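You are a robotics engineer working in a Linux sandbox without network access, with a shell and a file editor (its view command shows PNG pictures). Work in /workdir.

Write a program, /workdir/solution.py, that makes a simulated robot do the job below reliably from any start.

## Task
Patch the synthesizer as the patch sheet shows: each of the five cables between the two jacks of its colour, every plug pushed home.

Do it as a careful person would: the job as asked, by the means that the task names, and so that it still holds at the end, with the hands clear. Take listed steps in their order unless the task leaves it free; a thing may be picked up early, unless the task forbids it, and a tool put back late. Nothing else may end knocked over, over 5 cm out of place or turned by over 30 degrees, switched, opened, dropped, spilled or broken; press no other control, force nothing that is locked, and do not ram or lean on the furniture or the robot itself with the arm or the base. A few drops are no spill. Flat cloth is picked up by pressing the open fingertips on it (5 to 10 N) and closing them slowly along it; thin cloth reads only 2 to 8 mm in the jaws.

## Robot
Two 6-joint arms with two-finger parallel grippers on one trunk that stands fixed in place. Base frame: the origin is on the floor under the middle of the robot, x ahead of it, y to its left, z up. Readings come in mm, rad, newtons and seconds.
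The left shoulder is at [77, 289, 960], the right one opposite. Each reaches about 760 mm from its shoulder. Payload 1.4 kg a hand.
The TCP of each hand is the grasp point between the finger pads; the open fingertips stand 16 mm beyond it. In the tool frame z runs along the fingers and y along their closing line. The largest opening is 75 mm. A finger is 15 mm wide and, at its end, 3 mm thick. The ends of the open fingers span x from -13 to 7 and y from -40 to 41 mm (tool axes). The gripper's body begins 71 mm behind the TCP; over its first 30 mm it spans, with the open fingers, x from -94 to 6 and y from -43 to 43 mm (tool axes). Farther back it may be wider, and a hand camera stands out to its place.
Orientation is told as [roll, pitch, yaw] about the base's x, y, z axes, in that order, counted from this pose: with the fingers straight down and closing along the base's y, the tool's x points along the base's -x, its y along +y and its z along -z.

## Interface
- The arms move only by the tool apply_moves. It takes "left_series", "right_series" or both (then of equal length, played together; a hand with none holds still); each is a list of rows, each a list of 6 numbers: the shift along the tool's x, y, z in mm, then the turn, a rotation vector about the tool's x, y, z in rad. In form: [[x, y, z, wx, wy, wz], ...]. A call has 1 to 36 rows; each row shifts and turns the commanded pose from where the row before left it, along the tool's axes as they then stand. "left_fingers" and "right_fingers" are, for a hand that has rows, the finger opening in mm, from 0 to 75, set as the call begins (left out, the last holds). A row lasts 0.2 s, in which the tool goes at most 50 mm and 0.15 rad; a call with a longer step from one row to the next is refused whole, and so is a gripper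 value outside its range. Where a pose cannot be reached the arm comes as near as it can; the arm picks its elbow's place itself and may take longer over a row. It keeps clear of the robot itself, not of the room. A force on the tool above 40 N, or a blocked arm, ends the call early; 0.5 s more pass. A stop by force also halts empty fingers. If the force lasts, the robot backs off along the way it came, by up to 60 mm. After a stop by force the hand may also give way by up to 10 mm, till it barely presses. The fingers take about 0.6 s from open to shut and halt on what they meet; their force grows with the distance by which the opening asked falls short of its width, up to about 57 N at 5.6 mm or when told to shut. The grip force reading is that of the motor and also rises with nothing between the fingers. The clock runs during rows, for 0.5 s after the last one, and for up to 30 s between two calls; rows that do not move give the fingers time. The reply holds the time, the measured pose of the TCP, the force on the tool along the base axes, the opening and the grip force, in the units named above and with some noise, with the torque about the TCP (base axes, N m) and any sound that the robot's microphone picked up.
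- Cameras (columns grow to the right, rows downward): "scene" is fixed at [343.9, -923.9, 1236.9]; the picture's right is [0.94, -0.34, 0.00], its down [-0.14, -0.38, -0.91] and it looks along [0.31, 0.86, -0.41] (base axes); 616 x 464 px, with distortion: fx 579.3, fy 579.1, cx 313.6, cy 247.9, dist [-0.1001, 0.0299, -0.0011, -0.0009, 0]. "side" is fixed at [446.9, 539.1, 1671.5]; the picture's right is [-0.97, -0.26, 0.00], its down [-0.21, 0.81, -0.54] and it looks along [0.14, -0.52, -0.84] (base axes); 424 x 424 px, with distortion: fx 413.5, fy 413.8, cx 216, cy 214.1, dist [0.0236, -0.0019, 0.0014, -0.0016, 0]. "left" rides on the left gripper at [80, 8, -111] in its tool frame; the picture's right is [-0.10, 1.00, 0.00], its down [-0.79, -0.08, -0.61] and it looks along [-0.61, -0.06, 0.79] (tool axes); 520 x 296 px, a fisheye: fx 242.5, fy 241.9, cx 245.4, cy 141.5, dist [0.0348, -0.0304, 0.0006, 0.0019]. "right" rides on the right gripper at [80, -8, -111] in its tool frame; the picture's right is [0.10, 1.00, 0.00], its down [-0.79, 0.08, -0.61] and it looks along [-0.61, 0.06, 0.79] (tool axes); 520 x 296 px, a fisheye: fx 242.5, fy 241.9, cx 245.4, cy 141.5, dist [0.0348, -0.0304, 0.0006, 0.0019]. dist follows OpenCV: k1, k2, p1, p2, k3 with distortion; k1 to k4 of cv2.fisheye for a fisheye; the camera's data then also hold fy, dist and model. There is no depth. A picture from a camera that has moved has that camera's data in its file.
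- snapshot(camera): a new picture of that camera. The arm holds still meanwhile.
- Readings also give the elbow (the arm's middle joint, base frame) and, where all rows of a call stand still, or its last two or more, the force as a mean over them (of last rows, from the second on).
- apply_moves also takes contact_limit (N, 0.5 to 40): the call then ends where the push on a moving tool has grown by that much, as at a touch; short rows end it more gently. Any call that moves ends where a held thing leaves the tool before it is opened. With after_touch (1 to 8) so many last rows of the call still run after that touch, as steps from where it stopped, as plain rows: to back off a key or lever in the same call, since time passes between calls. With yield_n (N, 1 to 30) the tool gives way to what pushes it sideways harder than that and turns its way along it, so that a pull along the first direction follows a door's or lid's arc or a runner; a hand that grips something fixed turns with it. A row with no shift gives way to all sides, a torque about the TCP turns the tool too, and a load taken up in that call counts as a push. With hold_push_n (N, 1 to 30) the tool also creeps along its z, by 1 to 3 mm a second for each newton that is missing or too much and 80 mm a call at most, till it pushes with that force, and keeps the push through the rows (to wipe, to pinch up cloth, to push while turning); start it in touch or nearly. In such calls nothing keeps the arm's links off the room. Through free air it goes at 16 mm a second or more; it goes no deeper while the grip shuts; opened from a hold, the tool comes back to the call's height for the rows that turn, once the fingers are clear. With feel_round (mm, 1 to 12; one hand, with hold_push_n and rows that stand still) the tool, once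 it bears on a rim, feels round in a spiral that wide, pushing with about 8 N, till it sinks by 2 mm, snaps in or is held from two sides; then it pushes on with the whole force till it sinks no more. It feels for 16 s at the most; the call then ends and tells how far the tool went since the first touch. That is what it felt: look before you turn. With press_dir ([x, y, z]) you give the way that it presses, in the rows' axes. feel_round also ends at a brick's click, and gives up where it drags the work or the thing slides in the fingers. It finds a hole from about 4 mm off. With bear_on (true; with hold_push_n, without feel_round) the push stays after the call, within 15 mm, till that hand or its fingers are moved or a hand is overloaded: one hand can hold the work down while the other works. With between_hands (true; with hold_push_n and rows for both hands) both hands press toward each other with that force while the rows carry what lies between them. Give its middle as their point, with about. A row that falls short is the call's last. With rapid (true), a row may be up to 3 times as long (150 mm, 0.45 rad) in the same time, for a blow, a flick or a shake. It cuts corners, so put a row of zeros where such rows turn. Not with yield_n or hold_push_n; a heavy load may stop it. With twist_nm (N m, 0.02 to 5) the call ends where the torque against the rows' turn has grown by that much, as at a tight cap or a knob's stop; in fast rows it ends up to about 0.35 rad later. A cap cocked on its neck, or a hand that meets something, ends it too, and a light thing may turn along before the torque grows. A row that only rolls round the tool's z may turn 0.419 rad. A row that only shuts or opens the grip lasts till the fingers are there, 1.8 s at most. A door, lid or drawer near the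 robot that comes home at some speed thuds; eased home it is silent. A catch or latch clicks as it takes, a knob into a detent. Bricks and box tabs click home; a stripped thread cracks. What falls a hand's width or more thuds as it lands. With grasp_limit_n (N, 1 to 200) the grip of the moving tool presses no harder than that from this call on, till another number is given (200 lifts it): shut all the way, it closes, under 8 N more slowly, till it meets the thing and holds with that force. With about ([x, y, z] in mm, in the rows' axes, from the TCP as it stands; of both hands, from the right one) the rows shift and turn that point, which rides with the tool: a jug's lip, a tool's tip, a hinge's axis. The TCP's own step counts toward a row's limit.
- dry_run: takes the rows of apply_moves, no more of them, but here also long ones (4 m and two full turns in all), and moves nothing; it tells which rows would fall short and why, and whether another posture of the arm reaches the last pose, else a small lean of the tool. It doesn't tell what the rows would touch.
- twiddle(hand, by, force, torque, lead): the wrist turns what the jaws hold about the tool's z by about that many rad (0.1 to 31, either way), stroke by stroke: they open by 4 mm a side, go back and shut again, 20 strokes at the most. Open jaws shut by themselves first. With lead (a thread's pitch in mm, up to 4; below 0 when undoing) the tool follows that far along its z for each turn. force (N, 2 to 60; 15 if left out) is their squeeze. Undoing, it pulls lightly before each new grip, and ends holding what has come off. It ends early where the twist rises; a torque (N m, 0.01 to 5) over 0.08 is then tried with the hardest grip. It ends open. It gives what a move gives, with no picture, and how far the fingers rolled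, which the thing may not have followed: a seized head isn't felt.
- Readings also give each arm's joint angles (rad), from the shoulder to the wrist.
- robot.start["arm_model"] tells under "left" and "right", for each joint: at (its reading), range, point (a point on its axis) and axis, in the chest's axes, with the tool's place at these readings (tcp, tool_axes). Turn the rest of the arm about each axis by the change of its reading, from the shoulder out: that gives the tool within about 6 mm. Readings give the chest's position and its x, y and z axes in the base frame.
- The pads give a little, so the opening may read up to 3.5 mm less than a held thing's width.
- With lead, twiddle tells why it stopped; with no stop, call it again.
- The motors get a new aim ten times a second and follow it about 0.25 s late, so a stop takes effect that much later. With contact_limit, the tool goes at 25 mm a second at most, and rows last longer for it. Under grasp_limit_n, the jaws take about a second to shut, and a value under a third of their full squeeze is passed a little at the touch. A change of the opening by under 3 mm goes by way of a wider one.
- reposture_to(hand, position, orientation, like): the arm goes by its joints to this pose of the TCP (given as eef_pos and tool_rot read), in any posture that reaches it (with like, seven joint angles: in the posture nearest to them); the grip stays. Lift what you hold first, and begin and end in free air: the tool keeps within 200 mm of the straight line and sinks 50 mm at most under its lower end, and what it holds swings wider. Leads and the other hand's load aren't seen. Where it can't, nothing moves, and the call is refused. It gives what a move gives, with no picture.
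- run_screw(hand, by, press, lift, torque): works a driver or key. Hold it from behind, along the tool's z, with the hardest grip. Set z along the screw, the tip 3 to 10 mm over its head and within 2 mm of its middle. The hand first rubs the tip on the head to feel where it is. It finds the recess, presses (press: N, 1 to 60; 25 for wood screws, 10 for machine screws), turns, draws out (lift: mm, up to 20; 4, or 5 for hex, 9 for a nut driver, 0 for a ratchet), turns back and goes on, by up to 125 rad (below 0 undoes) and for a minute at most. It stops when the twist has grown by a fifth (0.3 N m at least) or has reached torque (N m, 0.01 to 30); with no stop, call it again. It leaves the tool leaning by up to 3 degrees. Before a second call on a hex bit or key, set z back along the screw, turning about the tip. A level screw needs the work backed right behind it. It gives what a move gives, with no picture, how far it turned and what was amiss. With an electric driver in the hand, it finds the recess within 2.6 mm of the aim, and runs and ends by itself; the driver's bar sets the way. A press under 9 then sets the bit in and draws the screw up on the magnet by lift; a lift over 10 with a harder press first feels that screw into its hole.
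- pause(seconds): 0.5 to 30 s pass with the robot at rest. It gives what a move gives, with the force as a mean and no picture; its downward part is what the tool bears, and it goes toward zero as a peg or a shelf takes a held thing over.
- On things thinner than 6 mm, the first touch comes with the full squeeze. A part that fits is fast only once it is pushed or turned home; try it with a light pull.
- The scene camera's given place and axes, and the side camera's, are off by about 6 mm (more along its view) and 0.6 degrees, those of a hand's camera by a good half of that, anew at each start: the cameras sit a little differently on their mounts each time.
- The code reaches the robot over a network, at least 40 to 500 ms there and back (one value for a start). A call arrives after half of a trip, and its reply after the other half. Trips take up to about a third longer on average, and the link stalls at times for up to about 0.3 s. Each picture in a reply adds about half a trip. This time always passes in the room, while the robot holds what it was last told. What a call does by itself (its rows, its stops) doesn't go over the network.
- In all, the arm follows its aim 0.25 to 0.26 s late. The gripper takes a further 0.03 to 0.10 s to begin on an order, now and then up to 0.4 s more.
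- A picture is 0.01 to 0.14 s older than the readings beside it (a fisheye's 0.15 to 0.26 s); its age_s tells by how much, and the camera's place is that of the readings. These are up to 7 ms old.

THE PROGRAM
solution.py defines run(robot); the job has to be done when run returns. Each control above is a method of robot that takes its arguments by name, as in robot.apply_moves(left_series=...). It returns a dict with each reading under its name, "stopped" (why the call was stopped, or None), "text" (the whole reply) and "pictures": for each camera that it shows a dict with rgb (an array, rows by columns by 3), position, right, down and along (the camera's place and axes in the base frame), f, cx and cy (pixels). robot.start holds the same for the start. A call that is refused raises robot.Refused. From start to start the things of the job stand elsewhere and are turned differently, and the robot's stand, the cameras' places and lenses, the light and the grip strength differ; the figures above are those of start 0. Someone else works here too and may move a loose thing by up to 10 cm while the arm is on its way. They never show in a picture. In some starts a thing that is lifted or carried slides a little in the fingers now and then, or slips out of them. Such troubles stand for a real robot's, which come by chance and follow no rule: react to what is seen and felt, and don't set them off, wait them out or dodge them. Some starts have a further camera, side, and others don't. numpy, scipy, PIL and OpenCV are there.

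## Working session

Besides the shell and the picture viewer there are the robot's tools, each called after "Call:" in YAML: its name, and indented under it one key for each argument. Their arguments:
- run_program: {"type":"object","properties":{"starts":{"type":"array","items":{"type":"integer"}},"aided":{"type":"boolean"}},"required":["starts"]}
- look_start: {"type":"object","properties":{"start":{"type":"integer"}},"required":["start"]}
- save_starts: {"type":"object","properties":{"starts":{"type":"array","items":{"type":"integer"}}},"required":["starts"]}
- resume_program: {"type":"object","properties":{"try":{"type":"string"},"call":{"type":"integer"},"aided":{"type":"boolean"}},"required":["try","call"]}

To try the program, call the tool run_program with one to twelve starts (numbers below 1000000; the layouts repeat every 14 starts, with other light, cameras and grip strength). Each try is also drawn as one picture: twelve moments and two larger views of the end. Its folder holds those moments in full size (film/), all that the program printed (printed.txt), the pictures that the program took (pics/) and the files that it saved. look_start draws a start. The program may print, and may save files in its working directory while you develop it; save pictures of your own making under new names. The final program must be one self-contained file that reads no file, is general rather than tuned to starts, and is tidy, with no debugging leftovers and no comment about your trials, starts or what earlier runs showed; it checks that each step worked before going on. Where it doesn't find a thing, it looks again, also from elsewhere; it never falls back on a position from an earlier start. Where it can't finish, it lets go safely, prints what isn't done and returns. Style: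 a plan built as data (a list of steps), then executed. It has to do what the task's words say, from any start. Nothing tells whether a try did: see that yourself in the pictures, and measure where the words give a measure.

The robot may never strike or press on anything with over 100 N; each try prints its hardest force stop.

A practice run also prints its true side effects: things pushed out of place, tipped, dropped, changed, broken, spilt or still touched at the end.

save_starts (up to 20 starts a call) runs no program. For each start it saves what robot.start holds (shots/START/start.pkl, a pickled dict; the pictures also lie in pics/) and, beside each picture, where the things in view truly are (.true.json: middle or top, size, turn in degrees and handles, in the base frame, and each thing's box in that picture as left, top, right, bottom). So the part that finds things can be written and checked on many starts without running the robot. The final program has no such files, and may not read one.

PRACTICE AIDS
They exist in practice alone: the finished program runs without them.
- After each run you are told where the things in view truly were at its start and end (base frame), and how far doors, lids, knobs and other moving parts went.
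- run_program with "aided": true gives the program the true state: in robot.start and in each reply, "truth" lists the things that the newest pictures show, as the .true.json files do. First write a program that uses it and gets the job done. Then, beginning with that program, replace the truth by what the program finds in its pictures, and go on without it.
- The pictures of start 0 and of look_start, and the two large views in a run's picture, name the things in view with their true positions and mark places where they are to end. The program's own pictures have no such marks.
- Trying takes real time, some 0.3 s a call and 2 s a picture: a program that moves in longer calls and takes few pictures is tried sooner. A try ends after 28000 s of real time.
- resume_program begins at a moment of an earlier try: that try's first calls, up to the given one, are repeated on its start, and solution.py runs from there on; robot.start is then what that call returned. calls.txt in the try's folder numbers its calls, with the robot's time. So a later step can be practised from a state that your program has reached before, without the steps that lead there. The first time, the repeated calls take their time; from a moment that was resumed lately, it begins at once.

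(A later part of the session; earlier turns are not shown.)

```bash
cd /workdir; cat src/f_plan.py
```

```text
# ---------------------------------------------------------------- grasps
# A plug's pose has its origin at the pin's tip and its z axis toward the cable. In a grasp its y axis is the
# closing line, and lean is the angle from the pin to the fingers (above 0 with the camera on the pin's side).

FINGERS_FROM = 24.  # from the pin's tip to where the fingers begin
STEEP = rad(60)
SEATING_LEANS = range(45, 81, 5)
NARROW, WIDE = 20., 28.
HANGING_LEG = 225.  # how far the pins hang below the middle of their cable
CABLE_DROP, CABLE_BEND = 321., 68.  # a cable that hangs from a plug: its straight part with the other plug, and its bend
DIRECT_REACH = 570.  # from a shoulder, seen from above: no direct grasp is possible beyond
LANE = 70.  # how far apart the plugs of a cable are laid
FREE = np.array([[-100., -600.], [250., 600.]])  # the part of the table on which things may be laid (panel frame)

# How a plug may be let go (degrees): the rise of its cable's end, and the hand's roll about it.
LAY_POSTURES = [(0, 0), (-20, 0), (20, 0), (0, -20), (0, 20), (-35, 0), *itertools.product((30, 60), (0, -30, 30, -60, 60, -90, 90))]

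Seat = namedtuple("Seat", "cost turn mouth")
Haul = namedtuple("Haul", "path lay other cost", defaults=[0])  # the path lays a hanging plug as other; then comes the held one


def cheapest(options, judge, most):
    """The least cost and its result, or None, for options that come with rising costs; judge gives an added cost and a result."""
    least, best = np.inf, None
    for cost, option in itertools.islice(options, most):
        if cost + 1 > least:
            break
        extra, result = judge(option) or (np.inf, None)
        if cost + extra < least:
            least, best = cost + extra, result
    log(f"    cheapest {least:.1f}")  # DEV
    return least, best


@functools.cache
def layings():
    """All places and headings in which a plug might be laid, from above in the panel frame."""
    x, y, turn = np.array(list(itertools.product(range(-83, 240, 20), range(-576, 577, 24), rad(range(-180, 180, 15))))).T
    return np.c_[x, y], np.c_[np.cos(turn), np.sin(turn)]


def footing(middles, backs):
    """What it costs to lay plugs so, for the edges near them; and which of them lie on the panel."""
    body = middles + np.array([-12, 12])[:, None, None] * backs
    case, mat, free = (box_distance(body, box) for box in (CASE[:, :2], MAT[:, :2], FREE))
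    on_panel = ((case < -12) & (body[..., 0] < KNOBS[0, 0] - 12)).all(0)
    beside = ((case > 24) & (abs(mat) > 19) & (free < 0)).all(0)
    cost = 60 / np.maximum(case.min(0) - 20, 1) + 20 / np.maximum(-free.max(0), 1)
    return np.where(on_panel, 0, np.where(beside, cost, np.inf)), on_panel


def nearness(course, others):
    """For courses of points (points by courses by 2), how near each comes to any of the others."""
    if not len(others):
        return np.full(course.shape[1], 999.)
    return KDTree(others).query(course)[0].min(0)


def plug_pose(tip, back, roll=0.):
    """With no roll, the y axis is level and the x axis points down."""
    across = unit(np.cross(UP, back)) if abs(back[2]) < .999 else np.array([0., 1., 0.])
    across = rot(np.asarray(back) * roll) @ across
    return Pose(tip, np.array([np.cross(across, back), across, back]).T)


@functools.lru_cache(maxsize=1000)
def in_hand(lean, bite=PLUG_RADIUS):
    """A plug's pose in the tool frame when the fingertips reach past its axis by bite."""
    axes, side = rot([0, np.pi + lean, 0]), np.sign(lean)
    corners = finger_corners(1, 0)[0] @ axes
    return Pose(axes @ [side * ((side * corners[:, 0]).max() - bite), 0, corners[:, 2].min() - FINGERS_FROM], axes)


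def lean_of(held):
    return np.arctan2(-held.R[0, 2], -held.R[2, 2])


def fingertips(opening):
    return np.concatenate([finger_corners(side, opening)[0] for side in (-1, 1)])


def tips_at(point, axes):
    """The tool's pose with these axes that has the lowest part of the shut fingertips at this point."""
    tips = fingertips(0) @ axes.T
    return Pose(point - tips[tips[:, 2] < tips[:, 2].min() + .5].mean(0), axes)


class Touch:
    """A pose of a hand with its fingertips on the ground, or height above it."""

    def __init__(self, bench, arm, tool, opening, cost=0., height=0., away=UP):
        self.bench, self.arm, self.tool, self.opening = bench, arm, tool, opening
        self.cost, self.height, self.away = cost, height, away

    def hover(self, height=40.):
        """A pose to come from and to go back to, pitched as little as the wrist allows; or None."""
        outward = heading(azimuth(self.tool.p - SHOULDER[self.arm.hand]))
        for pitch, way in itertools.product(rad([0, 6, 12, 18]), (-self.tool.R[:, 2], self.away, UP)):
            pose = Pose(self.tool.p + height * way, rot(pitch * np.cross(outward, UP)) @ self.tool.R)
            if (way[2] > .3 and self.bench.can_take(self.arm, pose, self.opening)
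                    and min(self.bench.clearance(self.arm, pose, self.opening)) > 3):
                return pose
        return None


class Grasp(Touch):
    """A way for an arm to take a plug where it lies; the closing jaws turn the plug by skew.

    Where the plug is off the ground the fingers go deeper, by spare at most; the lower finger keeps nearer to it.
    """

    def __init__(self, bench, arm, plug, lean, roll=0., skew=0., spare=0.):
        self.plug, self.lean, self.roll, self.skew, self.spare, self.direct = plug, lean, roll, skew, spare, False
        self.point, back = plug.at(FINGERS_FROM + 5), rot([0, 0, skew]) @ plug.back
        pose = plug_pose(self.point - (FINGERS_FROM + 5) * back, back, roll + np.pi * (lean < 0))
        tool = pose @ in_hand(lean).inv()
        height = (tool @ fingertips(2 * PLUG_RADIUS))[:, 2].min() - min(bench.ground(self.point), plug.lowest())
        self.bite = PLUG_RADIUS + min(height, 0) / max(abs(pose.R[2, 0]), .3)
        self.deeper = min(max(height, 0) / max(-tool.R[2, 2], .3), spare)
        self.held = in_hand(lean, round(self.bite, 1)).shifted([0, 0, -self.deeper])
        tool = (pose @ self.held.inv()).shifted(tool.R[:, 1] * np.clip(6 * tool.R[2, 1], -3, 3))
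        super().__init__(bench, arm, tool, WIDE, 0., height + self.deeper * tool.R[2, 2], -np.sign(lean) * pose.R[:, 0])

    def again(self, plug):
        """The same grasp for a plug that lies a little differently."""
        grasp = Grasp(self.bench, self.arm, plug, self.lean, self.roll, self.skew, self.spare)
        grasp.opening, grasp.direct = self.opening, self.direct
        return grasp


class Planner(Sight):
    """Chooses how to take, lay down and put in plugs."""

    def room_for(self, touch, spare=3.):
        """The hand's least clearance at this touch; below 0 if the arm cannot take it."""
        arm = touch.arm
        if not self.can_take(arm, touch.tool, touch.opening, spare):
            return -1
        on_case = self.ground(touch.tool @ [0, 0, 16]) > self.mat
        tips, rest = self.clearance(arm, touch.tool.shifted(10.5 * on_case * UP), touch.opening)
        room = min(3 * tips - 6, rest - 5)
        return room if room < 0 or touch.hover() else -1

    # -- seating

    def seat_for(self, arm, held, jack, turns=rad(np.arange(-82.5, 83, 7.5)), slants=(0,)):
        """The plug's best pose at the jack's mouth for this hold, with its cost; or None."""
        place, front, seats = self.panel @ jack_place(jack), azimuth(self.panel.R[:, 0]), []
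        for slant, turn in itertools.product(slants, turns):
            mouth = Pose(place, rot([0, 0, front + turn]) @ rot([0, slant, 0]))
            home, entered, high = (mouth.shifted(h * UP) @ held.inv() for h in (HOME, ENTERED, 40))
            if self.can_take(arm, home, NARROW, 10, .1) and self.can_take(arm, high, NARROW, 5, .05):
                tips, rest = self.clearance(arm, entered, NARROW)
                if tips > 1.5 and rest > 1:
                    cost = abs(turn) + .7 * abs(arm.joints(home)[4]) + 8 / min(rest + 4, 25) + 5 / min(tips, 9)
                    seats.append(Seat(cost + 30 * abs(slant), turn, mouth))
        return min(seats, key=lambda seat: seat.cost, default=None)

    def seating_costs(self, jack):
        """What it costs to put a plug into this jack, for each hand and lean (degrees) that can."""
        seats = {(hand, lean): self.seat_for(arm, in_hand(rad(lean)), jack)
                 for hand, arm in self.arms.items() for lean in SEATING_LEANS}
        return {key: seat.cost + 2 * abs(rad(key[1]) - STEEP) + 2.5 * (key[1] > 75) for key, seat in seats.items() if seat}

    # -- taking a plug

    def choose_grasp(self, plug, seating, clutter, hands=HANDS):
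        """The best way to take a plug, or None. A direct grasp can go into the jack as it is."""
        flat, options, best = max(1 - 1.5 * abs(plug.back[2]), 0), [], None
        rolls = range(-45, 46, 5) if flat > .5 else range(-180, 180, 15)
        leans = [*SEATING_LEANS, *range(90, 141, 10), *range(-40, -141, -10)]
        for hand, lean, roll, skew in itertools.product(hands, leans, rolls, range(-36, 37, 12)):
            if norm(plug.middle - SHOULDER[hand]) < 800:
                anew = 6 + abs(abs(lean) - 80) / 60 + 3 * (lean < 0) + 3 * all(key[0] != hand for key in seating)
                cost = seating.get((hand, lean), anew) + abs(roll) * flat / 40 + abs(skew) / 15
                options.append((cost, hand, lean, roll, skew))
        for cost, hand, lean, roll, skew in sorted(options):
            if best and cost > best.cost:
                break
            arm, deepest = self.arms[hand], None
            for spare, (opening, extra) in itertools.product((7, 2, -2), ((WIDE, 0), (NARROW, 1.5))):
                grasp = Grasp(self, arm, plug, rad(lean), rad(roll), rad(skew), spare)
                grasp.opening, deepest = opening + abs(skew) / 6, deepest or grasp
                bite = grasp.bite + min(spare, 0)
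                grasp.direct = (hand, lean) in seating and bite > 3.5
                grasp.cost = cost + .7 * (PLUG_RADIUS - bite) + 4 * ((hand, lean) in seating and not grasp.direct)
                grasp.cost += extra + (deepest.deeper - grasp.deeper) / 6
                if grasp is deepest and (best and grasp.cost > best.cost or not self.can_take(arm, grasp.tool, opening)):
                    break
                room = self.room_for(grasp) if bite > .8 and not (best and grasp.cost > best.cost) else -1
                if room >= 0:
                    in_the_way = min(inside_hand(grasp.tool.inv() @ clutter, grasp.opening, 2.5).sum(), 30)
                    stretch = max(14 - inverse(hand, grasp.tool)[1], 0)
                    in_loops = max(-5 - self.off_loops(arm, grasp.tool, grasp.opening), 0)
                    grasp.cost += in_the_way / 6 + 12 / (min(room, 20) + 3) - .5 + stretch / 8 + in_loops / 15
                    best = grasp if best is None or grasp.cost < best.cost else best
        if best:  # DEV
            log(f"grasp {best.arm.hand} lean {np.degrees(best.lean):.0f} roll {np.degrees(best.roll):.0f} skew {np.degrees(best.skew):.0f} bite {best.bite:.1f} direct {best.direct} cost {best.cost:.1f} room {self.room_for(best):.1f} open {best.opening} deeper {best.deeper:.1f} clutter {inside_hand(best.tool.inv() @ clutter, best.opening, 2.5).sum()}/{len(clutter)}")  # DEV
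        return best

    # -- laying a plug down

    def from_above(self, points):
        return (self.panel.inv() @ points)[..., :2]

    def laid(self, costs, middles, backs):
        """Plugs that lie so, each with its cost, the cheapest first."""
        for i in np.argsort(costs)[:np.isfinite(costs).sum()]:
            point = self.panel @ [*middles[i], 0]
            yield costs[i], Plug([*point[:2], self.ground(point) + PLUG_RADIUS], self.panel.R @ [*backs[i], 0])

    def stages(self, plug, goal, others, anchor, cage):
        """Places to lay this plug on its way to the goal, clear of the others; anchor is where its other end is seated.

        A plug that is let go swings toward its cable; one that stays between the fingers of the arm cage does not.
        """
        middles, backs = layings()
        start, goal, tail = self.from_above([plug.middle, goal, plug.at(190) if anchor is None else anchor])
        costs, on_panel = footing(middles, backs)
        shoulders = self.from_above([SHOULDER[hand] for hand in ([cage.hand] if cage else HANDS)])
        costs[cdist(middles, shoulders).min(1) > DIRECT_REACH] = np.inf
        on_nut = nearness(middles + np.array([-10, 0, 10])[:, None, None] * backs, JACK_PLACES[:, :2]) < 17
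        costs += np.where(on_panel & on_nut, np.inf, on_panel * (1 if cage else 4))
        costs += norm(middles - start) / 150 + norm(middles - goal) / 200
        costs += (.7 if cage else 1.5) * np.arccos(np.clip((unit(tail - middles) * backs).sum(1), -1, 1))
        span = norm(middles + 64 * backs - tail)
        if anchor is None:
            costs += np.maximum(span - 200, 0) / 50
        else:
            costs += np.where(span > 235, np.inf, abs(span - 175) / (120 if cage else 40))
        for jack in self.seated:
            if norm(jack_place(jack)[:2] - tail) > 1:
                costs += 3 * box_crossed(loop_box(jack)[:, :2], start, middles)
        course = middles + np.array([-20, 20, 70])[:, None, None] * backs
        costs += np.maximum(65 - nearness(course, self.from_above(others)), 0) / 10
        return self.laid(costs, middles, backs)

    def direct_take(self, plug, seating, skews):
        """The cost and the grasp with which a plug that lies so, give or take these skews, goes straight into its jack."""
        for (hand, lean), cost in sorted(seating.items(), key=lambda item: item[1]):
            if norm((plug.middle - SHOULDER[hand])[:2]) < DIRECT_REACH:
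                takes = (Grasp(self, self.arms[hand], plug, rad(lean), 0, skew) for skew in skews)
                if all(self.room_for(take) > 4 and self.off_loops(take.arm, take.tool, WIDE) > -5 for take in takes):
                    return cost - min(seating.values()), Grasp(self, self.arms[hand], plug, rad(lean))
        return None

    def lay_as(self, arm, lean, plug, postures):
        """The cost and the grasp in which a plug that is held with this lean is laid so, flat if that can be."""
        for rise, roll in rad(postures):
            lift = max(MIDDLE * np.sin(rise) + PIN_RADIUS, (MIDDLE - PLUG_LENGTH) * np.sin(rise) + 3, PLUG_RADIUS) - PLUG_RADIUS
            lay = Grasp(self, arm, Plug(plug.middle + lift * UP, plug.back + np.tan(rise) * UP), lean, roll)
            if self.room_for(lay) > 12 and self.off_loops(arm, lay.tool, WIDE) > -5:
                return 2 * abs(rise) + 2 * abs(roll), lay
        return None

    def choose_lay(self, arm, lean, seating, stages):
        """The cost and the grasp (or None) in which to lay down a plug that is held with this lean, for a direct grasp."""
        def judge(plug):
            take = self.direct_take(plug, seating, (0,))
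            lay = take and self.lay_as(arm, lean, plug, LAY_POSTURES)
            if not lay:
                return None
            tolerant = self.direct_take(plug, seating, (0, -.25, .25))
            return lay[0] + (tolerant[0] if tolerant else take[0] + 3), lay[1]

        cost, lay = cheapest(stages, judge, 1500)
        if lay: log("stage", told(self, lay), f"cost {cost:.1f}")  # DEV
        return cost, lay

    def choose_turn(self, arm, lean, seating, stages):
        """The cost of a lay, and with it (or None) the direct grasp to which the hand can turn there round the plug."""
        own = {key: cost for key, cost in seating.items() if key[0] == arm.hand}

        def judge(plug):
            take = self.direct_take(plug, own, (0,))
            lay = take and self.lay_as(arm, lean, plug, [(0, 0), (-20, 0), (20, 0), (-35, 0), (-48, 0)])
            return lay and (take[0] + lay[0], (lay[1], take[1]))

        cost, turn = cheapest(stages, judge, 1500)
        if turn: log("turn", told(self, turn[0]), f"to {np.degrees(turn[1].lean):.0f} cost {cost:.1f}")  # DEV
        return cost, turn

    # -- laying a whole cable out

    def lanes(self, goal, others, staying, panel_is_free):
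        """Places to lay a cable out in a U, as a plug midway between its two; its way to the goal should miss what is staying."""
        middles, backs = layings()
        aside, goal = LANE / 2 * backs @ [[0, 1], [-1, 0]], self.from_above(goal)
        (costs, on_panel), (more, also) = (footing(middles + side * aside, backs) for side in (-1, 1))
        course = np.array([middles + ahead * backs + side * aside for ahead in (-24, 20, 60, 100, 140, 170) for side in (-1, 1)])
        from_case, room = box_distance(course, CASE[:, :2]), nearness(course, self.from_above(others))
        clear = np.where(on_panel & also, panel_is_free & (from_case.max(0) < 0) & (course[..., 0].max(0) < KNOBS[0, 0]),
                         (from_case.min(0) > 15) & (box_distance(course, FREE).max(0) < 0)
                         & (abs(middles[:, 1]) > CASE[1, 1] + LANE))
        costs += more + norm(middles - goal) / 100 + 8 * on_panel + np.maximum(70 - room, 0) / 15
        costs += 10 * (nearness(np.linspace(middles, np.tile(goal, (len(middles), 1)), 20), self.from_above(staying)) < 25)
        return self.laid(np.where(clear & (room > 35), costs, np.inf), middles, backs)

    def lane_plugs(self, lane, seating):
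        """The two plugs of a lane and what it will cost to take them; or None."""
        plugs, total = [], 0
        for side in (-1, 1):
            point = lane.middle + side * LANE / 2 * np.cross(UP, lane.back)
            plug = Plug([*point[:2], self.ground(point) + PLUG_RADIUS], lane.back)
            take = self.direct_take(plug, seating, (0, -.2, .2))
            others = (Grasp(self, arm, plug, rad(lean)) for arm in self.arms.values() for lean in (90, 105, 120))
            if not take and not any(self.room_for(grasp, 15) > 12 for grasp in others):
                return None
            plugs.append(plug)
            total += min(take[0] / 2, 1.5) if take else 2
        return total, plugs

    def hemmed_in(self, plug):
        """Whether a plug lies on the synthesizer, or before or behind it."""
        return abs(self.from_above(plug.middle)[1]) < CASE[1, 1] + 20

    def lies_behind(self, plug):
        return self.hemmed_in(plug) and self.from_above(plug.middle)[0] > CASE[1, 0]

    def hang_over(self, arm, held, like, points):
        """Poses, turned little from this one, in which the pin at the far end of the held plug's cable hangs at these points."""
        outward = heading(azimuth(points[0] - SHOULDER[arm.hand]))
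        for pitch, yaw in sorted(itertools.product((0, .2, .4, .6, .8, 1, -.3), (0, -.3, .3, -.6, .6)), key=norm):
            axes = rot(pitch * np.cross(outward, UP)) @ rot(yaw * UP) @ like.R
            back = axes @ held.R[:, 2]
            half = np.arccos(-back[2]) / 2
            fall = CABLE_BEND * (np.sin(half) * unit(back * [1, 1, 0]) - np.cos(half) * UP) - CABLE_DROP * UP
            poses = [Pose(point - fall - axes @ (held @ [0, 0, PLUG_LENGTH]), axes) for point in points]
            if all(self.can_take(arm, pose, 12, 6, .06) for pose in poses):
                return poses
        return None

    def choose_haul(self, arm, held, seating, lanes):
        """How to lay out a cable that hangs from its held plug; or None."""
        def judge(lane):
            cost, plugs = self.lane_plugs(lane, seating) or (0, [])
            for plug, other in itertools.permutations(plugs, 2):
                lay = self.lay_as(arm, lean_of(held), plug, LAY_POSTURES)
                points = [other.tip + ahead * lane.back + rise * UP
                          for ahead, rise in ((0, 90), (0, 25), (0, -10), (35, -45), (85, -95), (135, -145))]
                path = lay and self.hang_over(arm, held, lay[1].tool, points)
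                if path:
                    return cost + lay[0], Haul(path, lay[1], other)
            return None

        cost, haul = cheapest(lanes, judge, 1500)
        if haul: log("haul", told(self, haul.lay), "other", self.from_above(haul.other.middle), f"cost {cost:.1f}")  # DEV
        return haul and haul._replace(cost=cost)

    # -- taking a cable

    def pinch_at(self, arm, point, tangent):
        """The best way to close the fingertips on a cable on the mat, or None."""
        point, best = np.r_[point[:2], self.mat], None
        for turn in rad(np.arange(-60, 61, 7.5)):
            yaw = azimuth(point - SHOULDER[arm.hand]) + turn
            skew = np.arcsin(abs(np.cross(heading(yaw), tangent)[2]))
            for tilt in rad(np.arange(12, 57, 4)) if skew < rad(42) else ():
                touch = Touch(self, arm, tips_at(point, tool_axes(yaw, tilt)), WIDE)
                room = self.room_for(touch, 6)
                if room >= 3:
                    touch.cost = 2 * skew + tilt + 12 / (min(room, 20) + 3)
                    best = touch if best is None or touch.cost < best.cost else best
                    break
        return best

    def choose_pinch(self, points, tangents, off_middle):
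        """The best way to take a cable near its middle, or None."""
        pinches = []
        for i, arm in itertools.product(np.flatnonzero(off_middle < 22), self.arms.values()):
            pinch = self.pinch_at(arm, points[i], tangents[i])
            if pinch:
                pinch.cost += off_middle[i] / 10
                pinches.append(pinch)
        best = min(pinches, key=lambda pinch: pinch.cost, default=None)
        if best:  # DEV
            log(f"pinch {best.arm.hand} at {self.panel.inv() @ best.tool @ [6, 0, 16]} tilt {np.degrees(np.arccos(-best.tool.R[2, 2])):.0f} yaw {np.degrees(azimuth(best.tool.R[:, 2])):.0f} cost {best.cost:.1f} room {self.room_for(best):.0f}")  # DEV
        return best

    def choose_drag(self, points, off_middle):
        """Touches along which a fingertip, set down inside the bend of a cable, draws it nearer; or None."""
        options = []
        for i, arm, turn, length in itertools.product(np.flatnonzero(off_middle < 40), self.arms.values(),
                                                      rad(np.arange(-75, 76, 15)), (70, 100, 130)):
            shoulder, inward = SHOULDER[arm.hand], points[norm(points - points[i]) < 50].mean(0) - points[i]
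            way = heading(azimuth(shoulder - points[i]) + turn)
            start, end = (np.r_[(points[i] + ahead * way)[:2], self.mat] for ahead in (-14, length))
            room = box_distance(self.panel.inv() @ np.linspace(start, end, 6), CASE).min()
            if (norm(points - start).min() > 11 and unit(inward) @ way < -.3 and room > 45
                    and box_distance((self.panel.inv() @ end)[:2], MAT[:, :2]) < -30 and norm(start - shoulder) < 755):
                cost = off_middle[i] / 15 + norm(start - shoulder) / 30 + norm(end - shoulder) / 20 + 150 / room + length / 60
                options.append((cost, arm, start, end))
        for _, arm, start, end in sorted(options, key=lambda option: option[0])[:120]:
            outward = azimuth(start - SHOULDER[arm.hand])
            ways = itertools.product(rad([0, -15, 15]), rad(range(15, 66, 5)), rad(range(-80, 81, 20)))
            hooks = (tool_axes(outward + turn, tilt) @ rot([0, 0, roll])
                     for turn, tilt, roll in sorted(ways, key=lambda way: abs(way[0]) + way[1] + abs(way[2])))
            hooks = (axes for axes in hooks if self.room_for(Touch(self, arm, tips_at(start, axes), 0), 4) >= 0)
            for axes, upright in itertools.product(itertools.islice(hooks, 8), (.3, 0, .5)):
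                path = [Touch(self, arm, tips_at(start + share * (end - start),
                                                 rot(share * upright * np.cross(UP, heading(outward))) @ axes), 0)
                        for share in np.linspace(0, 1, 16)]
                if all(self.room_for(touch) >= 0 for touch in path):
                    log(f"drag {arm.hand} from {self.panel.inv() @ start} to {self.panel.inv() @ end} tilt {np.degrees(np.arccos(-axes[2, 2])):.0f} roll {np.degrees(np.arcsin(axes[2, 1])):.0f} upright {upright}")  # DEV
                    return path
        return None

    def choose_lane(self, pinch, seating, lanes):
        """The plugs of a cable that hangs from this pinch as they will lie, and poses that lay it out; or None."""
        arm, tilt = pinch.arm, np.arccos(-pinch.tool.R[2, 2])

        def judge(lane):
            cost, plugs = self.lane_plugs(lane, seating) or (0, [])
            first = lane.tip - PLUG_RADIUS * UP
            for turn, more in itertools.product(rad([90, -90, 75, -75, 60, -60, 45, -45]), (0, .2, .4)) if plugs else ():
                outward = heading(azimuth(first - SHOULDER[arm.hand]))
                axes = rot(more * np.cross(outward, UP)) @ tool_axes(azimuth(lane.back) + turn, tilt)
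                path = [tips_at(first + ahead * lane.back + (HANGING_LEG - ahead) * UP, axes) for ahead in range(-20, 190, 25)]
                path.append(path[-1].shifted(20 * lane.back - 8 * UP))
                if (all(self.can_take(arm, pose, WIDE) and min(self.clearance(arm, pose, WIDE)) > 12 for pose in path[::-1])
                        and Touch(self, arm, path[-1], WIDE).hover()):
                    return cost + 3 * abs(np.cos(turn)) + 2 * more, (plugs, path)
            return None

        _, lane = cheapest(lanes, judge, 1500)
        if lane: log("lane", [self.from_above(p.middle) for p in lane[0]], f"heading {np.degrees(azimuth(lane[0][0].back @ self.panel.R)):.0f} yaw {np.degrees(azimuth(lane[1][0].R[:, 2])):.0f}")  # DEV
        return lane
```

```bash
cd /workdir; cat src/c_arm.py; cat dev/brief.py dev/seg.py; cat dev/build.py
```

```text
# ---------------------------------------------------------------- arms

# What is unknown about an arm: six joint offsets, the camera's seat (six numbers), the sag of three joints,
# and a shift of the whole arm.
ARM_SPREAD = np.r_[rad([.4, .4, .3, 3.2, 3.2, 3.2]), [3.] * 3, [rad(.35)] * 3, [rad(.35)] * 3, [2.5] * 3]
ZEROED_AT = np.array([0, .4, 1.5, np.pi - 1.9, 0, 0])  # the posture in which the offsets do not shift the tool
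PLAY = np.diag([.6] * 3 + [rad(.2)] * 3) ** 2
STIFFNESS = 1000 * np.array([250., 400., 250., 14., 17., 17.])  # of the joints, in N mm a rad
STILL = [0.] * 6


def tool_reading(reply, hand):
    turn = Rotation.from_euler("xyz", reply[hand + "_tool_rot"]).as_matrix()
    return Pose(reply[hand + "_eef_pos"], turn @ DOWN_POSE)


def sagged(q, errors):
    """The true joint angles behind the read ones."""
    lean = np.sin(np.cumsum(q[1:4]))
    load = np.array([lean @ [1, .7, .3], lean @ [0, .7, .3], lean[2]])
    return q + errors[:6] + np.r_[0, errors[12:15] * load, 0, 0]


def arm_shift(errors):
    wrist = np.r_[0, 0, 0, errors[3:6]]
    return forward("left", ZEROED_AT)[0].p - forward("left", ZEROED_AT + wrist)[0].p + errors[15:]


def between(a, b, step=35., turn=0.11):
    """Poses from a (left out) straight to b."""
    d = b.minus(a)
    n = max(1, int(np.ceil(max(norm(d[:3]) / step, norm(d[3:]) / turn))))
    return [a.nudged(d * (i + 1) / n) for i in range(n)]


class Ear:
    """Keeps the time, and counts the plugs that are home by their sounds: a snap in, a pop out."""

    def __init__(self):
        self.snaps, self.home, self.time = 0, 0, 0.

    def listen(self, reply):
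        self.time = reply.get("t") or self.time
        for line in reply["text"].splitlines():
            if line.startswith("heard"):
                self.snaps += line.count("snap")
                self.home += line.count("snap") - line.count("pop")
        return reply


class Arm:
    """One arm, moved in true poses: its joint errors are learnt from where its camera sees the panel."""

    def __init__(self, robot, hand, ear, make_way):
        self.robot, self.hand, self.ear, self.make_way = robot, hand, ear, make_way
        self.sightings = []
        self.believe(np.zeros(len(ARM_SPREAD)))
        self.read(robot.start)
        self.lens = View(hand, robot.start["pictures"][hand])
        self.mount = self.reading.inv() @ self.lens.given
        self.reset_command()

    def believe(self, errors):
        self.errors, self.shift = errors, arm_shift(errors)

    def read(self, reply):
        hand = self.hand
        self.angles = j = [float(angle) for angle in reply[hand + "_joint angles"]]
        mirror = -1 if hand == "left" else 1
        self.q = np.array([mirror * j[0], j[1], j[3], j[4], mirror * (np.pi / 2 - j[5]), mirror * j[6]])
        self.reading = tool_reading(reply, hand)
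        self.force = np.array(reply[hand + "_ft_force"], float)
        self.opening = reply[hand + "_gripper_width"]

    def reset_command(self):
        """Make the place where the hand is its command, from which the next rows count."""
        self.command = self.reading
        turn = Rotation.from_matrix(self.reading.R @ DOWN_POSE.T).as_euler("xyz")
        with contextlib.suppress(self.robot.Refused):
            self.read(self.ear.listen(self.robot.reposture_to(
                hand=self.hand, position=self.reading.p.tolist(), orientation=turn.tolist(), like=self.angles)))

    def true_pose(self, q, reading, errors, shift):
        return (forward(self.hand, sagged(q, errors))[0] @ forward(self.hand, q)[0].inv() @ reading).shifted(shift)

    @property
    def pose(self):
        return self.true_pose(self.q, self.reading, self.errors, self.shift)

    @property
    def aim(self):
        """The true pose that the present command stands for."""
        return self.true_pose(self.q, self.command, self.errors, self.shift)

    @property
    def camera(self):
        """The camera's pose in the tool frame."""
        return self.mount.nudged(self.errors[6:12])

    def joints(self, pose, spare=3., margin=0.03):
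        """The joint readings that put the tool at this true pose; None where it is out of reach."""
        model, left_over = inverse(self.hand, pose.shifted(-self.shift))
        if model is None or left_over < spare:
            return None
        real, left_over = inverse(self.hand, pose)
        if left_over < spare or not within_range(real, margin):
            return None
        q = 2 * model - sagged(model, self.errors)
        q += model - sagged(q, self.errors)
        return q if within_range(q, margin) and q[2] > 0.24 + 3 * margin else None

    def misfit(self, errors, drift=Pose()):
        """How far the pictures disagree with these errors, in units of their uncertainty, if the panel drifts so."""
        camera, shift = self.mount.nudged(errors[6:12]), arm_shift(errors)
        return np.concatenate([errors / ARM_SPREAD] + [
            weight @ ((drift @ panel).inv() @ self.true_pose(q, reading, errors, shift) @ camera).minus(seen)
            for q, reading, panel, seen, weight in self.sightings])

    def add_sighting(self, panel, seen, info):
        """Learn from a picture that was taken from the pose seen in the panel frame."""
        weight = np.linalg.cholesky(np.linalg.inv(np.linalg.inv(info + 1e-4 * np.eye(6)) + PLAY)).T
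        self.sightings = self.sightings[:6] + self.sightings[6:][-14:] + [[self.q, self.reading, panel, seen, weight]]
        self.believe(ARM_SPREAD * least_squares(lambda z: self.misfit(z * ARM_SPREAD), self.errors / ARM_SPREAD,
                                                loss="soft_l1", f_scale=2, max_nfev=4).x)

    def rows(self, commands):
        """The rows that lead from the present command through these."""
        return [[float(v) for v in np.r_[(b.p - a.p) @ a.R, rotvec(a.R.T @ b.R)]]
                for a, b in zip([self.command] + commands, commands)]

    def commands(self, poses):
        """The commands, a row apart, that take the tool through these true poses."""
        commands = [self.command]
        for pose in poses:
            q = self.joints(pose, -3, -.02)
            if q is None:
                raise Trouble(f"the {self.hand} arm cannot reach its way")
            commands += between(commands[-1], forward(self.hand, q)[0], 48, 0.145)
        return commands[1:]

    def objection(self, poses):
        """What the robot itself has against this way; empty if nothing."""
        commands = self.commands(poses)
        rows = self.rows(commands[::-1 - len(commands) // 36][::-1])
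        try:
            text = self.ear.listen(self.robot.dry_run(**{self.hand + "_series": rows}))["text"]
        except self.robot.Refused:
            return ""
        return text if "fall short" in text else ""

    def play(self, poses, fingers=None, rest=1):
        """Go through these true poses, a row each, and stand still for some more."""
        if poses:
            self.make_way(self, poses)
        commands = self.commands(poses)
        rows = self.rows(commands) + [STILL] * rest
        grip = {} if fingers is None else {self.hand + "_fingers": float(fingers)}
        for first in range(0, len(rows), 36):
            try:
                reply = self.robot.apply_moves(**{self.hand + "_series": rows[first:first + 36]}, **grip)
            except self.robot.Refused as refusal:
                self.reset_command()
                raise Trouble(f"a move was refused: {refusal}")
            self.read(self.ear.listen(reply))
            log(f"  {self.hand} t={reply['t']} rows={len(rows)} at={self.pose.p} err={self.reading.p - ([self.command] + commands)[-1].p} F={self.force} w={self.opening} {grip} {reply['stopped'] or ''}")  # DEV
            if reply["stopped"] or "out of reach" in reply["text"]:
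                self.reset_command()
                raise Trouble(f"the {self.hand} arm was stopped: {reply['stopped'] or 'out of reach'}")
        self.command = commands[-1] if commands else self.command

    def follow(self, poses, step, **options):
        """Go through these poses in steps of at most this length."""
        self.play([pose for a, b in zip([self.aim] + poses, poses) for pose in between(a, b, step)], **options)

    def line(self, target, step=35., **options):
        self.follow([target], step, **options)

    def grip(self, opening):
        self.play([], fingers=opening, rest=5)

    def approach(self, target, way, tolerance, trim=0.):
        """Come to a pose, always along the same way, till it is met. Gives the shift that the command needs."""
        for _ in range(3):
            lead_in = between(self.aim, target.shifted(trim + 12 * way), 15)
            self.play(lead_in + [target.shifted(trim + d * way) for d in (8, 5, 2, 0)], rest=2)
            error = target.p - self.pose.p
            trim = trim + .8 * error
            if norm(error - way * (error @ way)) < tolerance:
                break
        return trim

    def pressing(self, pose, point, force):
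        """The pose to command so that the soft joints, at this pose, press a point of the tool straight down."""
        q = inverse(self.hand, pose)[0]
        if q is None:
            raise Trouble(f"the {self.hand} arm cannot reach its way")
        heights = [(forward(self.hand, q + d)[0] @ point)[2] for d in np.vstack([np.zeros(6), 1e-4 * np.eye(6)])]
        bend = -force * (np.array(heights[1:]) - heights[0]) / 1e-4 / STIFFNESS
        poses = (forward(self.hand, q + share * bend)[0] for share in (1, .7, .4))
        return next((bent for bent in poses if self.joints(bent, 0, 0) is not None), pose)
import sys,glob,re
run=glob.glob('/workdir/runs/'+sys.argv[1])[0];steps=sys.argv[2:]
on=not steps;t=0
for l in open(run+'/log.txt'):
    m=re.match(r'  (left|right) t=([\d.]+)',l)
    if m: t=m.group(2);continue
    m=re.match(r'\[pic (\d+)',l)
    if m: pic=m.group(1);continue
    if l.startswith('CHECKPOINT'): on=not steps or l.split()[2] in steps
    if 'fall short' in l or 'heard: snap' in l and not steps: continue
    if not on or l.startswith(('look','    ','   terms','push','mouth','sheet','errors','rms','search')): continue
    if not steps and not l.startswith(('===','TROUBLE','   TEXT','stage','haul','turn','MOVED','POPPED','REVIEWED','pinch','lane','drag','regrip','DRIFT','cpu','Trace')): continue
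    l=re.sub(r' +',' ',l).replace('np.','').replace("'",'').replace('[ ','[')
    l=l.replace('========= a ','== ').replace(' plug into ',' ').replace(' jack ','')
    print(f'{float(t):.0f}s p{pic}',l.rstrip()[:230])
import sys,glob,re
run=glob.glob('/workdir/runs/'+sys.argv[1])[0];t0,t1=map(float,sys.argv[2:4]);t=0;pic=0
for l in open(run+'/log.txt'):
    m=re.match(r'  (left|right) t=([\d.]+)',l)
    if m: t=float(m.group(2))
    if not t0<=t<=t1 or 'fall short' in l or l.startswith(('   terms','CHECK')): continue
    if len(sys.argv)>4 and not re.search(sys.argv[4],l): continue
    print(re.sub(r' +',' ',l).replace('np.','').replace("'",'').replace('[ ','[').replace('array','').rstrip()[:190])
import glob,sys,re
src=''.join(open(f).read() for f in sorted(glob.glob('/workdir/src/[a-z]_*.py')))
if sys.argv[1]=='final':
    src=''.join(l for l in src.splitlines(True) if not l.rstrip().endswith('# DEV'))
else:
    src+=open('/workdir/dev/devhooks.py').read()+open('/workdir/dev/truth.py').read()
    if sys.argv[1].endswith('.py'): src+=open(sys.argv[1]).read()
    elif sys.argv[1]=='dev' and len(sys.argv)>2:
        src+=f'\n_STOP[0]={sys.argv[2]}\n'
    elif sys.argv[1]=='resume':
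        path=glob.glob(f'/workdir/runs/{sys.argv[2]}*/ck_{sys.argv[3]}.pkl')[0];n=int(sys.argv[4]) if len(sys.argv)>4 else 99
        src+=f'\ndef run(robot):\n    b,order,tries=restore(robot,{path!r})\n    _STOP[0]=sum(tries.values())+{n};_STOP[1]=9999\n    try: work(b,tries)\n    except Done: pass\n    b.free_hands()\n'
    src+='\n_run=run\ndef run(robot):\n    t0=time.process_time()\n    try: _run(Spy(robot))\n    except Done: pass\n    except Exception:\n        import traceback;log(traceback.format_exc());raise\n    finally: log("cpu",time.process_time()-t0)\n'
compile(src,'solution','exec')
open('/workdir/solution.py','w').write(src)
```

```bash
cd /workdir; python dev/seg.py 020_start29 600 700 | cut -c1-260
```

```text
 right t=604.4 rows=9 at=[466.3 -75.5 827.8] err=[5.5 1.7 10.6] F=[1.8 0.2 3.7] w=10.5 {}
enter tip [1.4 0.6 -4.9] [1.8 0.2 3.7]
 left t=608.5 rows=14 at=[320.2 460.6 985. ] err=[0.1 0.6 -0.4] F=[-2.1 -0.9 -0.2] w=0.0 {}
 right t=610.1 rows=4 at=[467.5 -76.9 825.9] err=[7.5 3.5 17. ] F=[-1.1 -0.6 5.7] w=10.5 {}
push 5 tip [2.4 -1. -7. ] [-1.1 -0.6 5.7] 0
 right t=611.5 rows=3 at=[468.2 -77.4 827.3] err=[1.4 -2. 1.4] F=[-5. -2.5 3.1] w=10.5 {}
 right t=612.9 rows=3 at=[468.8 -78. 827.1] err=[0.6 -0.7 -0.2] F=[-8.9 -1.9 4.3] w=10.5 {}
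 right t=614.9 rows=5 at=[469.3 -78.2 826.9] err=[1.1 -0.8 -0.5] F=[-1.1 -0.4 1.7] w=15.6 {right_fingers: 16.0}
 right t=616.8 rows=5 at=[469.4 -76.1 825.7] err=[1.8 -0.7 -0.6] F=[0.7 -0.4 -1.6] w=15.6 {}
 right t=618.2 rows=3 at=[468.4 -75.1 826.6] err=[2.2 -0.1 -0. ] F=[0.3 1.3 -1.6] w=15.6 {}
 right t=620.1 rows=5 at=[468.2 -73.9 826.4] err=[2.1 1.1 -0.2] F=[1.9 0.6 0.3] w=10.5 {right_fingers: 0.0}
regrip [0.7 1.9 0.2]
 right t=621.8 rows=4 at=[468.1 -74.5 822.6] err=[9.8 4.8 12.5] F=[1.9 0.6 4.7] w=10.5 {}
push 5 tip [3.6 -0.4 -9.2] [1.9 0.6 4.7] 0
 right t=623.4 rows=4 at=[467.7 -74.3 819.9] err=[15.4 8.8 22.2] F=[-2.9 0.2 8.9] w=10.5 {}
push 8 tip [3.4 -0.3 -11.9] [-2.9 0.2 8.9] 0
 right t=625.0 rows=4 at=[467. -74.8 816.2] err=[21.2 12.3 29.4] F=[-6.9 -1.1 14.1] w=10.5 {}
push 11 tip [2.6 -0.8 -15.6] [-6.9 -1.1 14.1] 0
 TEXT [heard: snap]
 right t=626.6 rows=4 at=[465.7 -74.6 811.6] err=[26.8 16.7 35.8] F=[-2.2 -0.2 13.6] w=10.5 {}
push 14 tip [1.2 -0.5 -20.2] [-2.2 -0.2 13.6] 1
 right t=628.2 rows=4 at=[469.1 -74.5 817.6] err=[0.8 -0.9 -0.7] F=[-3.1 -1. 0.2] w=10.5 {}
 right t=630.3 rows=5 at=[469. -74.2 817.5] err=[0.7 -0.6 -0.7] F=[-1.1 -0.6 -0.6] w=19.7 {right_fingers: 20.0}
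 right t=631.9 rows=4 at=[450.9 -73.5 831.9] err=[1.7 0.8 -0.8] F=[1.7 0.9 -0.8] w=19.7 {}
 right t=633.7 rows=5 at=[439.3 -73. 892.5] err=[2.2 0.4 -0.6] F=[0.7 -0.4 -0.9] w=19.7 {}
========= a purple plug into IN jack 6
 right t=640.4 rows=18 at=[480.4 -495.3 854.8] err=[2.3 2. -0.7] F=[-2.3 0.9 0.1] w=0.0 {right_fingers: 0.0}
[pic 72 right]
look right (21, ([-1.9, -1.4, -2. , -0.1, 0.3, 0.2]))
 right t=646.2 rows=8 at=[510.4 -316.6 855.7] err=[2.3 0.7 0.2] F=[-3.2 -0.5 -0.3] w=0.0 {}
[pic 73 right]
look right (25, ([-0.4, -0.8, -1.5, -0.3, 0.2, 0. ]))
 purple at [-9.1 -445.2 -51.6] heading -41 rise -0 evidence 1.30
 purple at [-13.3 -511.2 -59.5] heading 1 rise 13 evidence 1.44
 purple at [263.7 160.1 -45.5] heading 0 rise 0 evidence 0.00
LYING purple [[-13.3 -511.2 -59.5] head 2 rise 13 ev 1.4, [-9.1 -445.2 -51.6] head -41 rise -0 ev 1.3] TRUE [[-17.1 -509.9 -52. ] head 2 rise 14, [-11.5 -446.3 -54.5] head -41 rise 0]
grasp right lean 75 roll -35 skew 0 bite 6.0 direct True cost 2.9 room 17.4 open 28.0 deeper 0.7 clutter 2/67
grasp right lean 100 roll 0 skew 0 bite 6.0 direct False cost 6.4 room 43.8 open 28.0 deeper 0.0 clutter 0/33
 cheapest 3.2
turn right at [-23. -336. -45.5] heading -60 rise 0 roll 0 lean 100 room 48 to 75 cost 3.2
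 right t=651.9 rows=9 at=[516.1 -534.4 779.5] err=[1.8 1.2 -1.3] F=[-3.2 1. 0.5] w=27.9 {right_fingers: 28.0}
[pic 74 right]
refit by [0.7 -3.3 -0.5] turn 1 evidence 0.85 [1. 1. 0. 0.9]
 right t=654.4 rows=6 at=[514.1 -552.6 755.8] err=[1. 4.1 2.1] F=[-3.1 4.2 4.6] w=27.9 {}
 right t=656.4 rows=6 at=[513.2 -554.6 752.8] err=[1.4 6.6 12.3] F=[-1.6 10. 17.1] w=27.9 {}
set down off by [0.6 6.5 5.8 1. 0.8 0.6]
 TEXT [stopped in row 1 (right hand): the force on the tool passed its limit at 40 N (the readings are from after the stop); the commanded pose is now the measured one]
 right t=657.5 rows=5 at=[514.5 -553.9 751.9] err=[2.6 7.3 11.3] F=[4.2 0.4 2.2] w=10.5 {right_fingers: 0.0} stopped in row 1 (right hand): the force on the tool passed its limit at 40 N (th
TROUBLE the right arm was stopped: stopped in row 1 (right hand): the force on the tool passed its limit at 40 N (the readings are from after the stop); the commanded pose is now the measure
 right t=662.7 rows=12 at=[319.9 -460.3 985. ] err=[-0.1 -0.3 -0.5] F=[2. -1.4 0.3] w=11.6 {}
========= a purple plug into IN jack 6
 right t=668.0 rows=12 at=[476.9 -498.7 856.8] err=[-2. -0.4 1.3] F=[-2.9 1.6 0.8] w=11.6 {}
[pic 75 right]
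look right (17, ([-2. , 0.3, -0.9, -0.1, 0.2, 0.3]))
 right t=674.0 rows=8 at=[509.4 -317.7 856.4] err=[0.5 0.7 1. ] F=[-5. -0.8 -0.3] w=11.6 {}
[pic 76 right]
look right (25, ([-0.3, -0.6, -1. , -0.2, 0.2, 0. ]))
 purple at [265.7 160.5 -51.5] heading 0 rise 0 evidence 0.00
 purple at [-27. -264.5 75.7] heading 50 rise -19 evidence 0.36
LYING purple [] TRUE [[-20.5 -268. 57.6] head -0 rise -76, [-136.9 -333.3 -249.5] head -78 rise 82]
 right t=680.2 rows=8 at=[398.3 -410.1 854.4] err=[-1.8 -0.1 -1.1] F=[1.5 -0.3 -0.4] w=11.6 {}
[pic 77 right]
look right (25, ([-0.3, -0.8, -0.4, -0. , 0. , -0. ]))
 right t=686.1 rows=8 at=[460. -590.4 855.3] err=[0. -0.3 -0. ] F=[-2.7 1.5 -0.9] w=11.6 {}
[pic 78 right]
look right (16, ([-1.3, -2.1, -0.4, 0. , 0. , 0.1]))
 purple at [265.7 160.5 -51.5] heading 0 rise 0 evidence 0.00
 purple at [-26.3 -264.3 76. ] heading 53 rise -1 evidence 0.31
LYING purple [] TRUE [[-64.1 -545.1 53. ] head 43 rise -50, [-133.1 -470.1 -266.5] head -125 rise 87]
 TEXT [stopped in row 12 (right hand): the held thing left the tool; the commanded pose is now the measured one]
 right t=691.6 rows=13 at=[459.3 -311.1 853.8] err=[-1.7 -42. -2.2] F=[0.5 0.2 0. ] w=11.2 {} stopped in row 12 (right hand): the held thing left the tool; the commanded pose is now the meas
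 right t=695.0 rows=6 at=[431.8 -209.7 896.5] err=[0.9 0.4 1. ] F=[-0.8 -0.9 -0.2] w=11.2 {}
[pic 79 right]
look right (19, ([1.2, -1.7, -0.2, -0.1, -0. , -0.2]))
```

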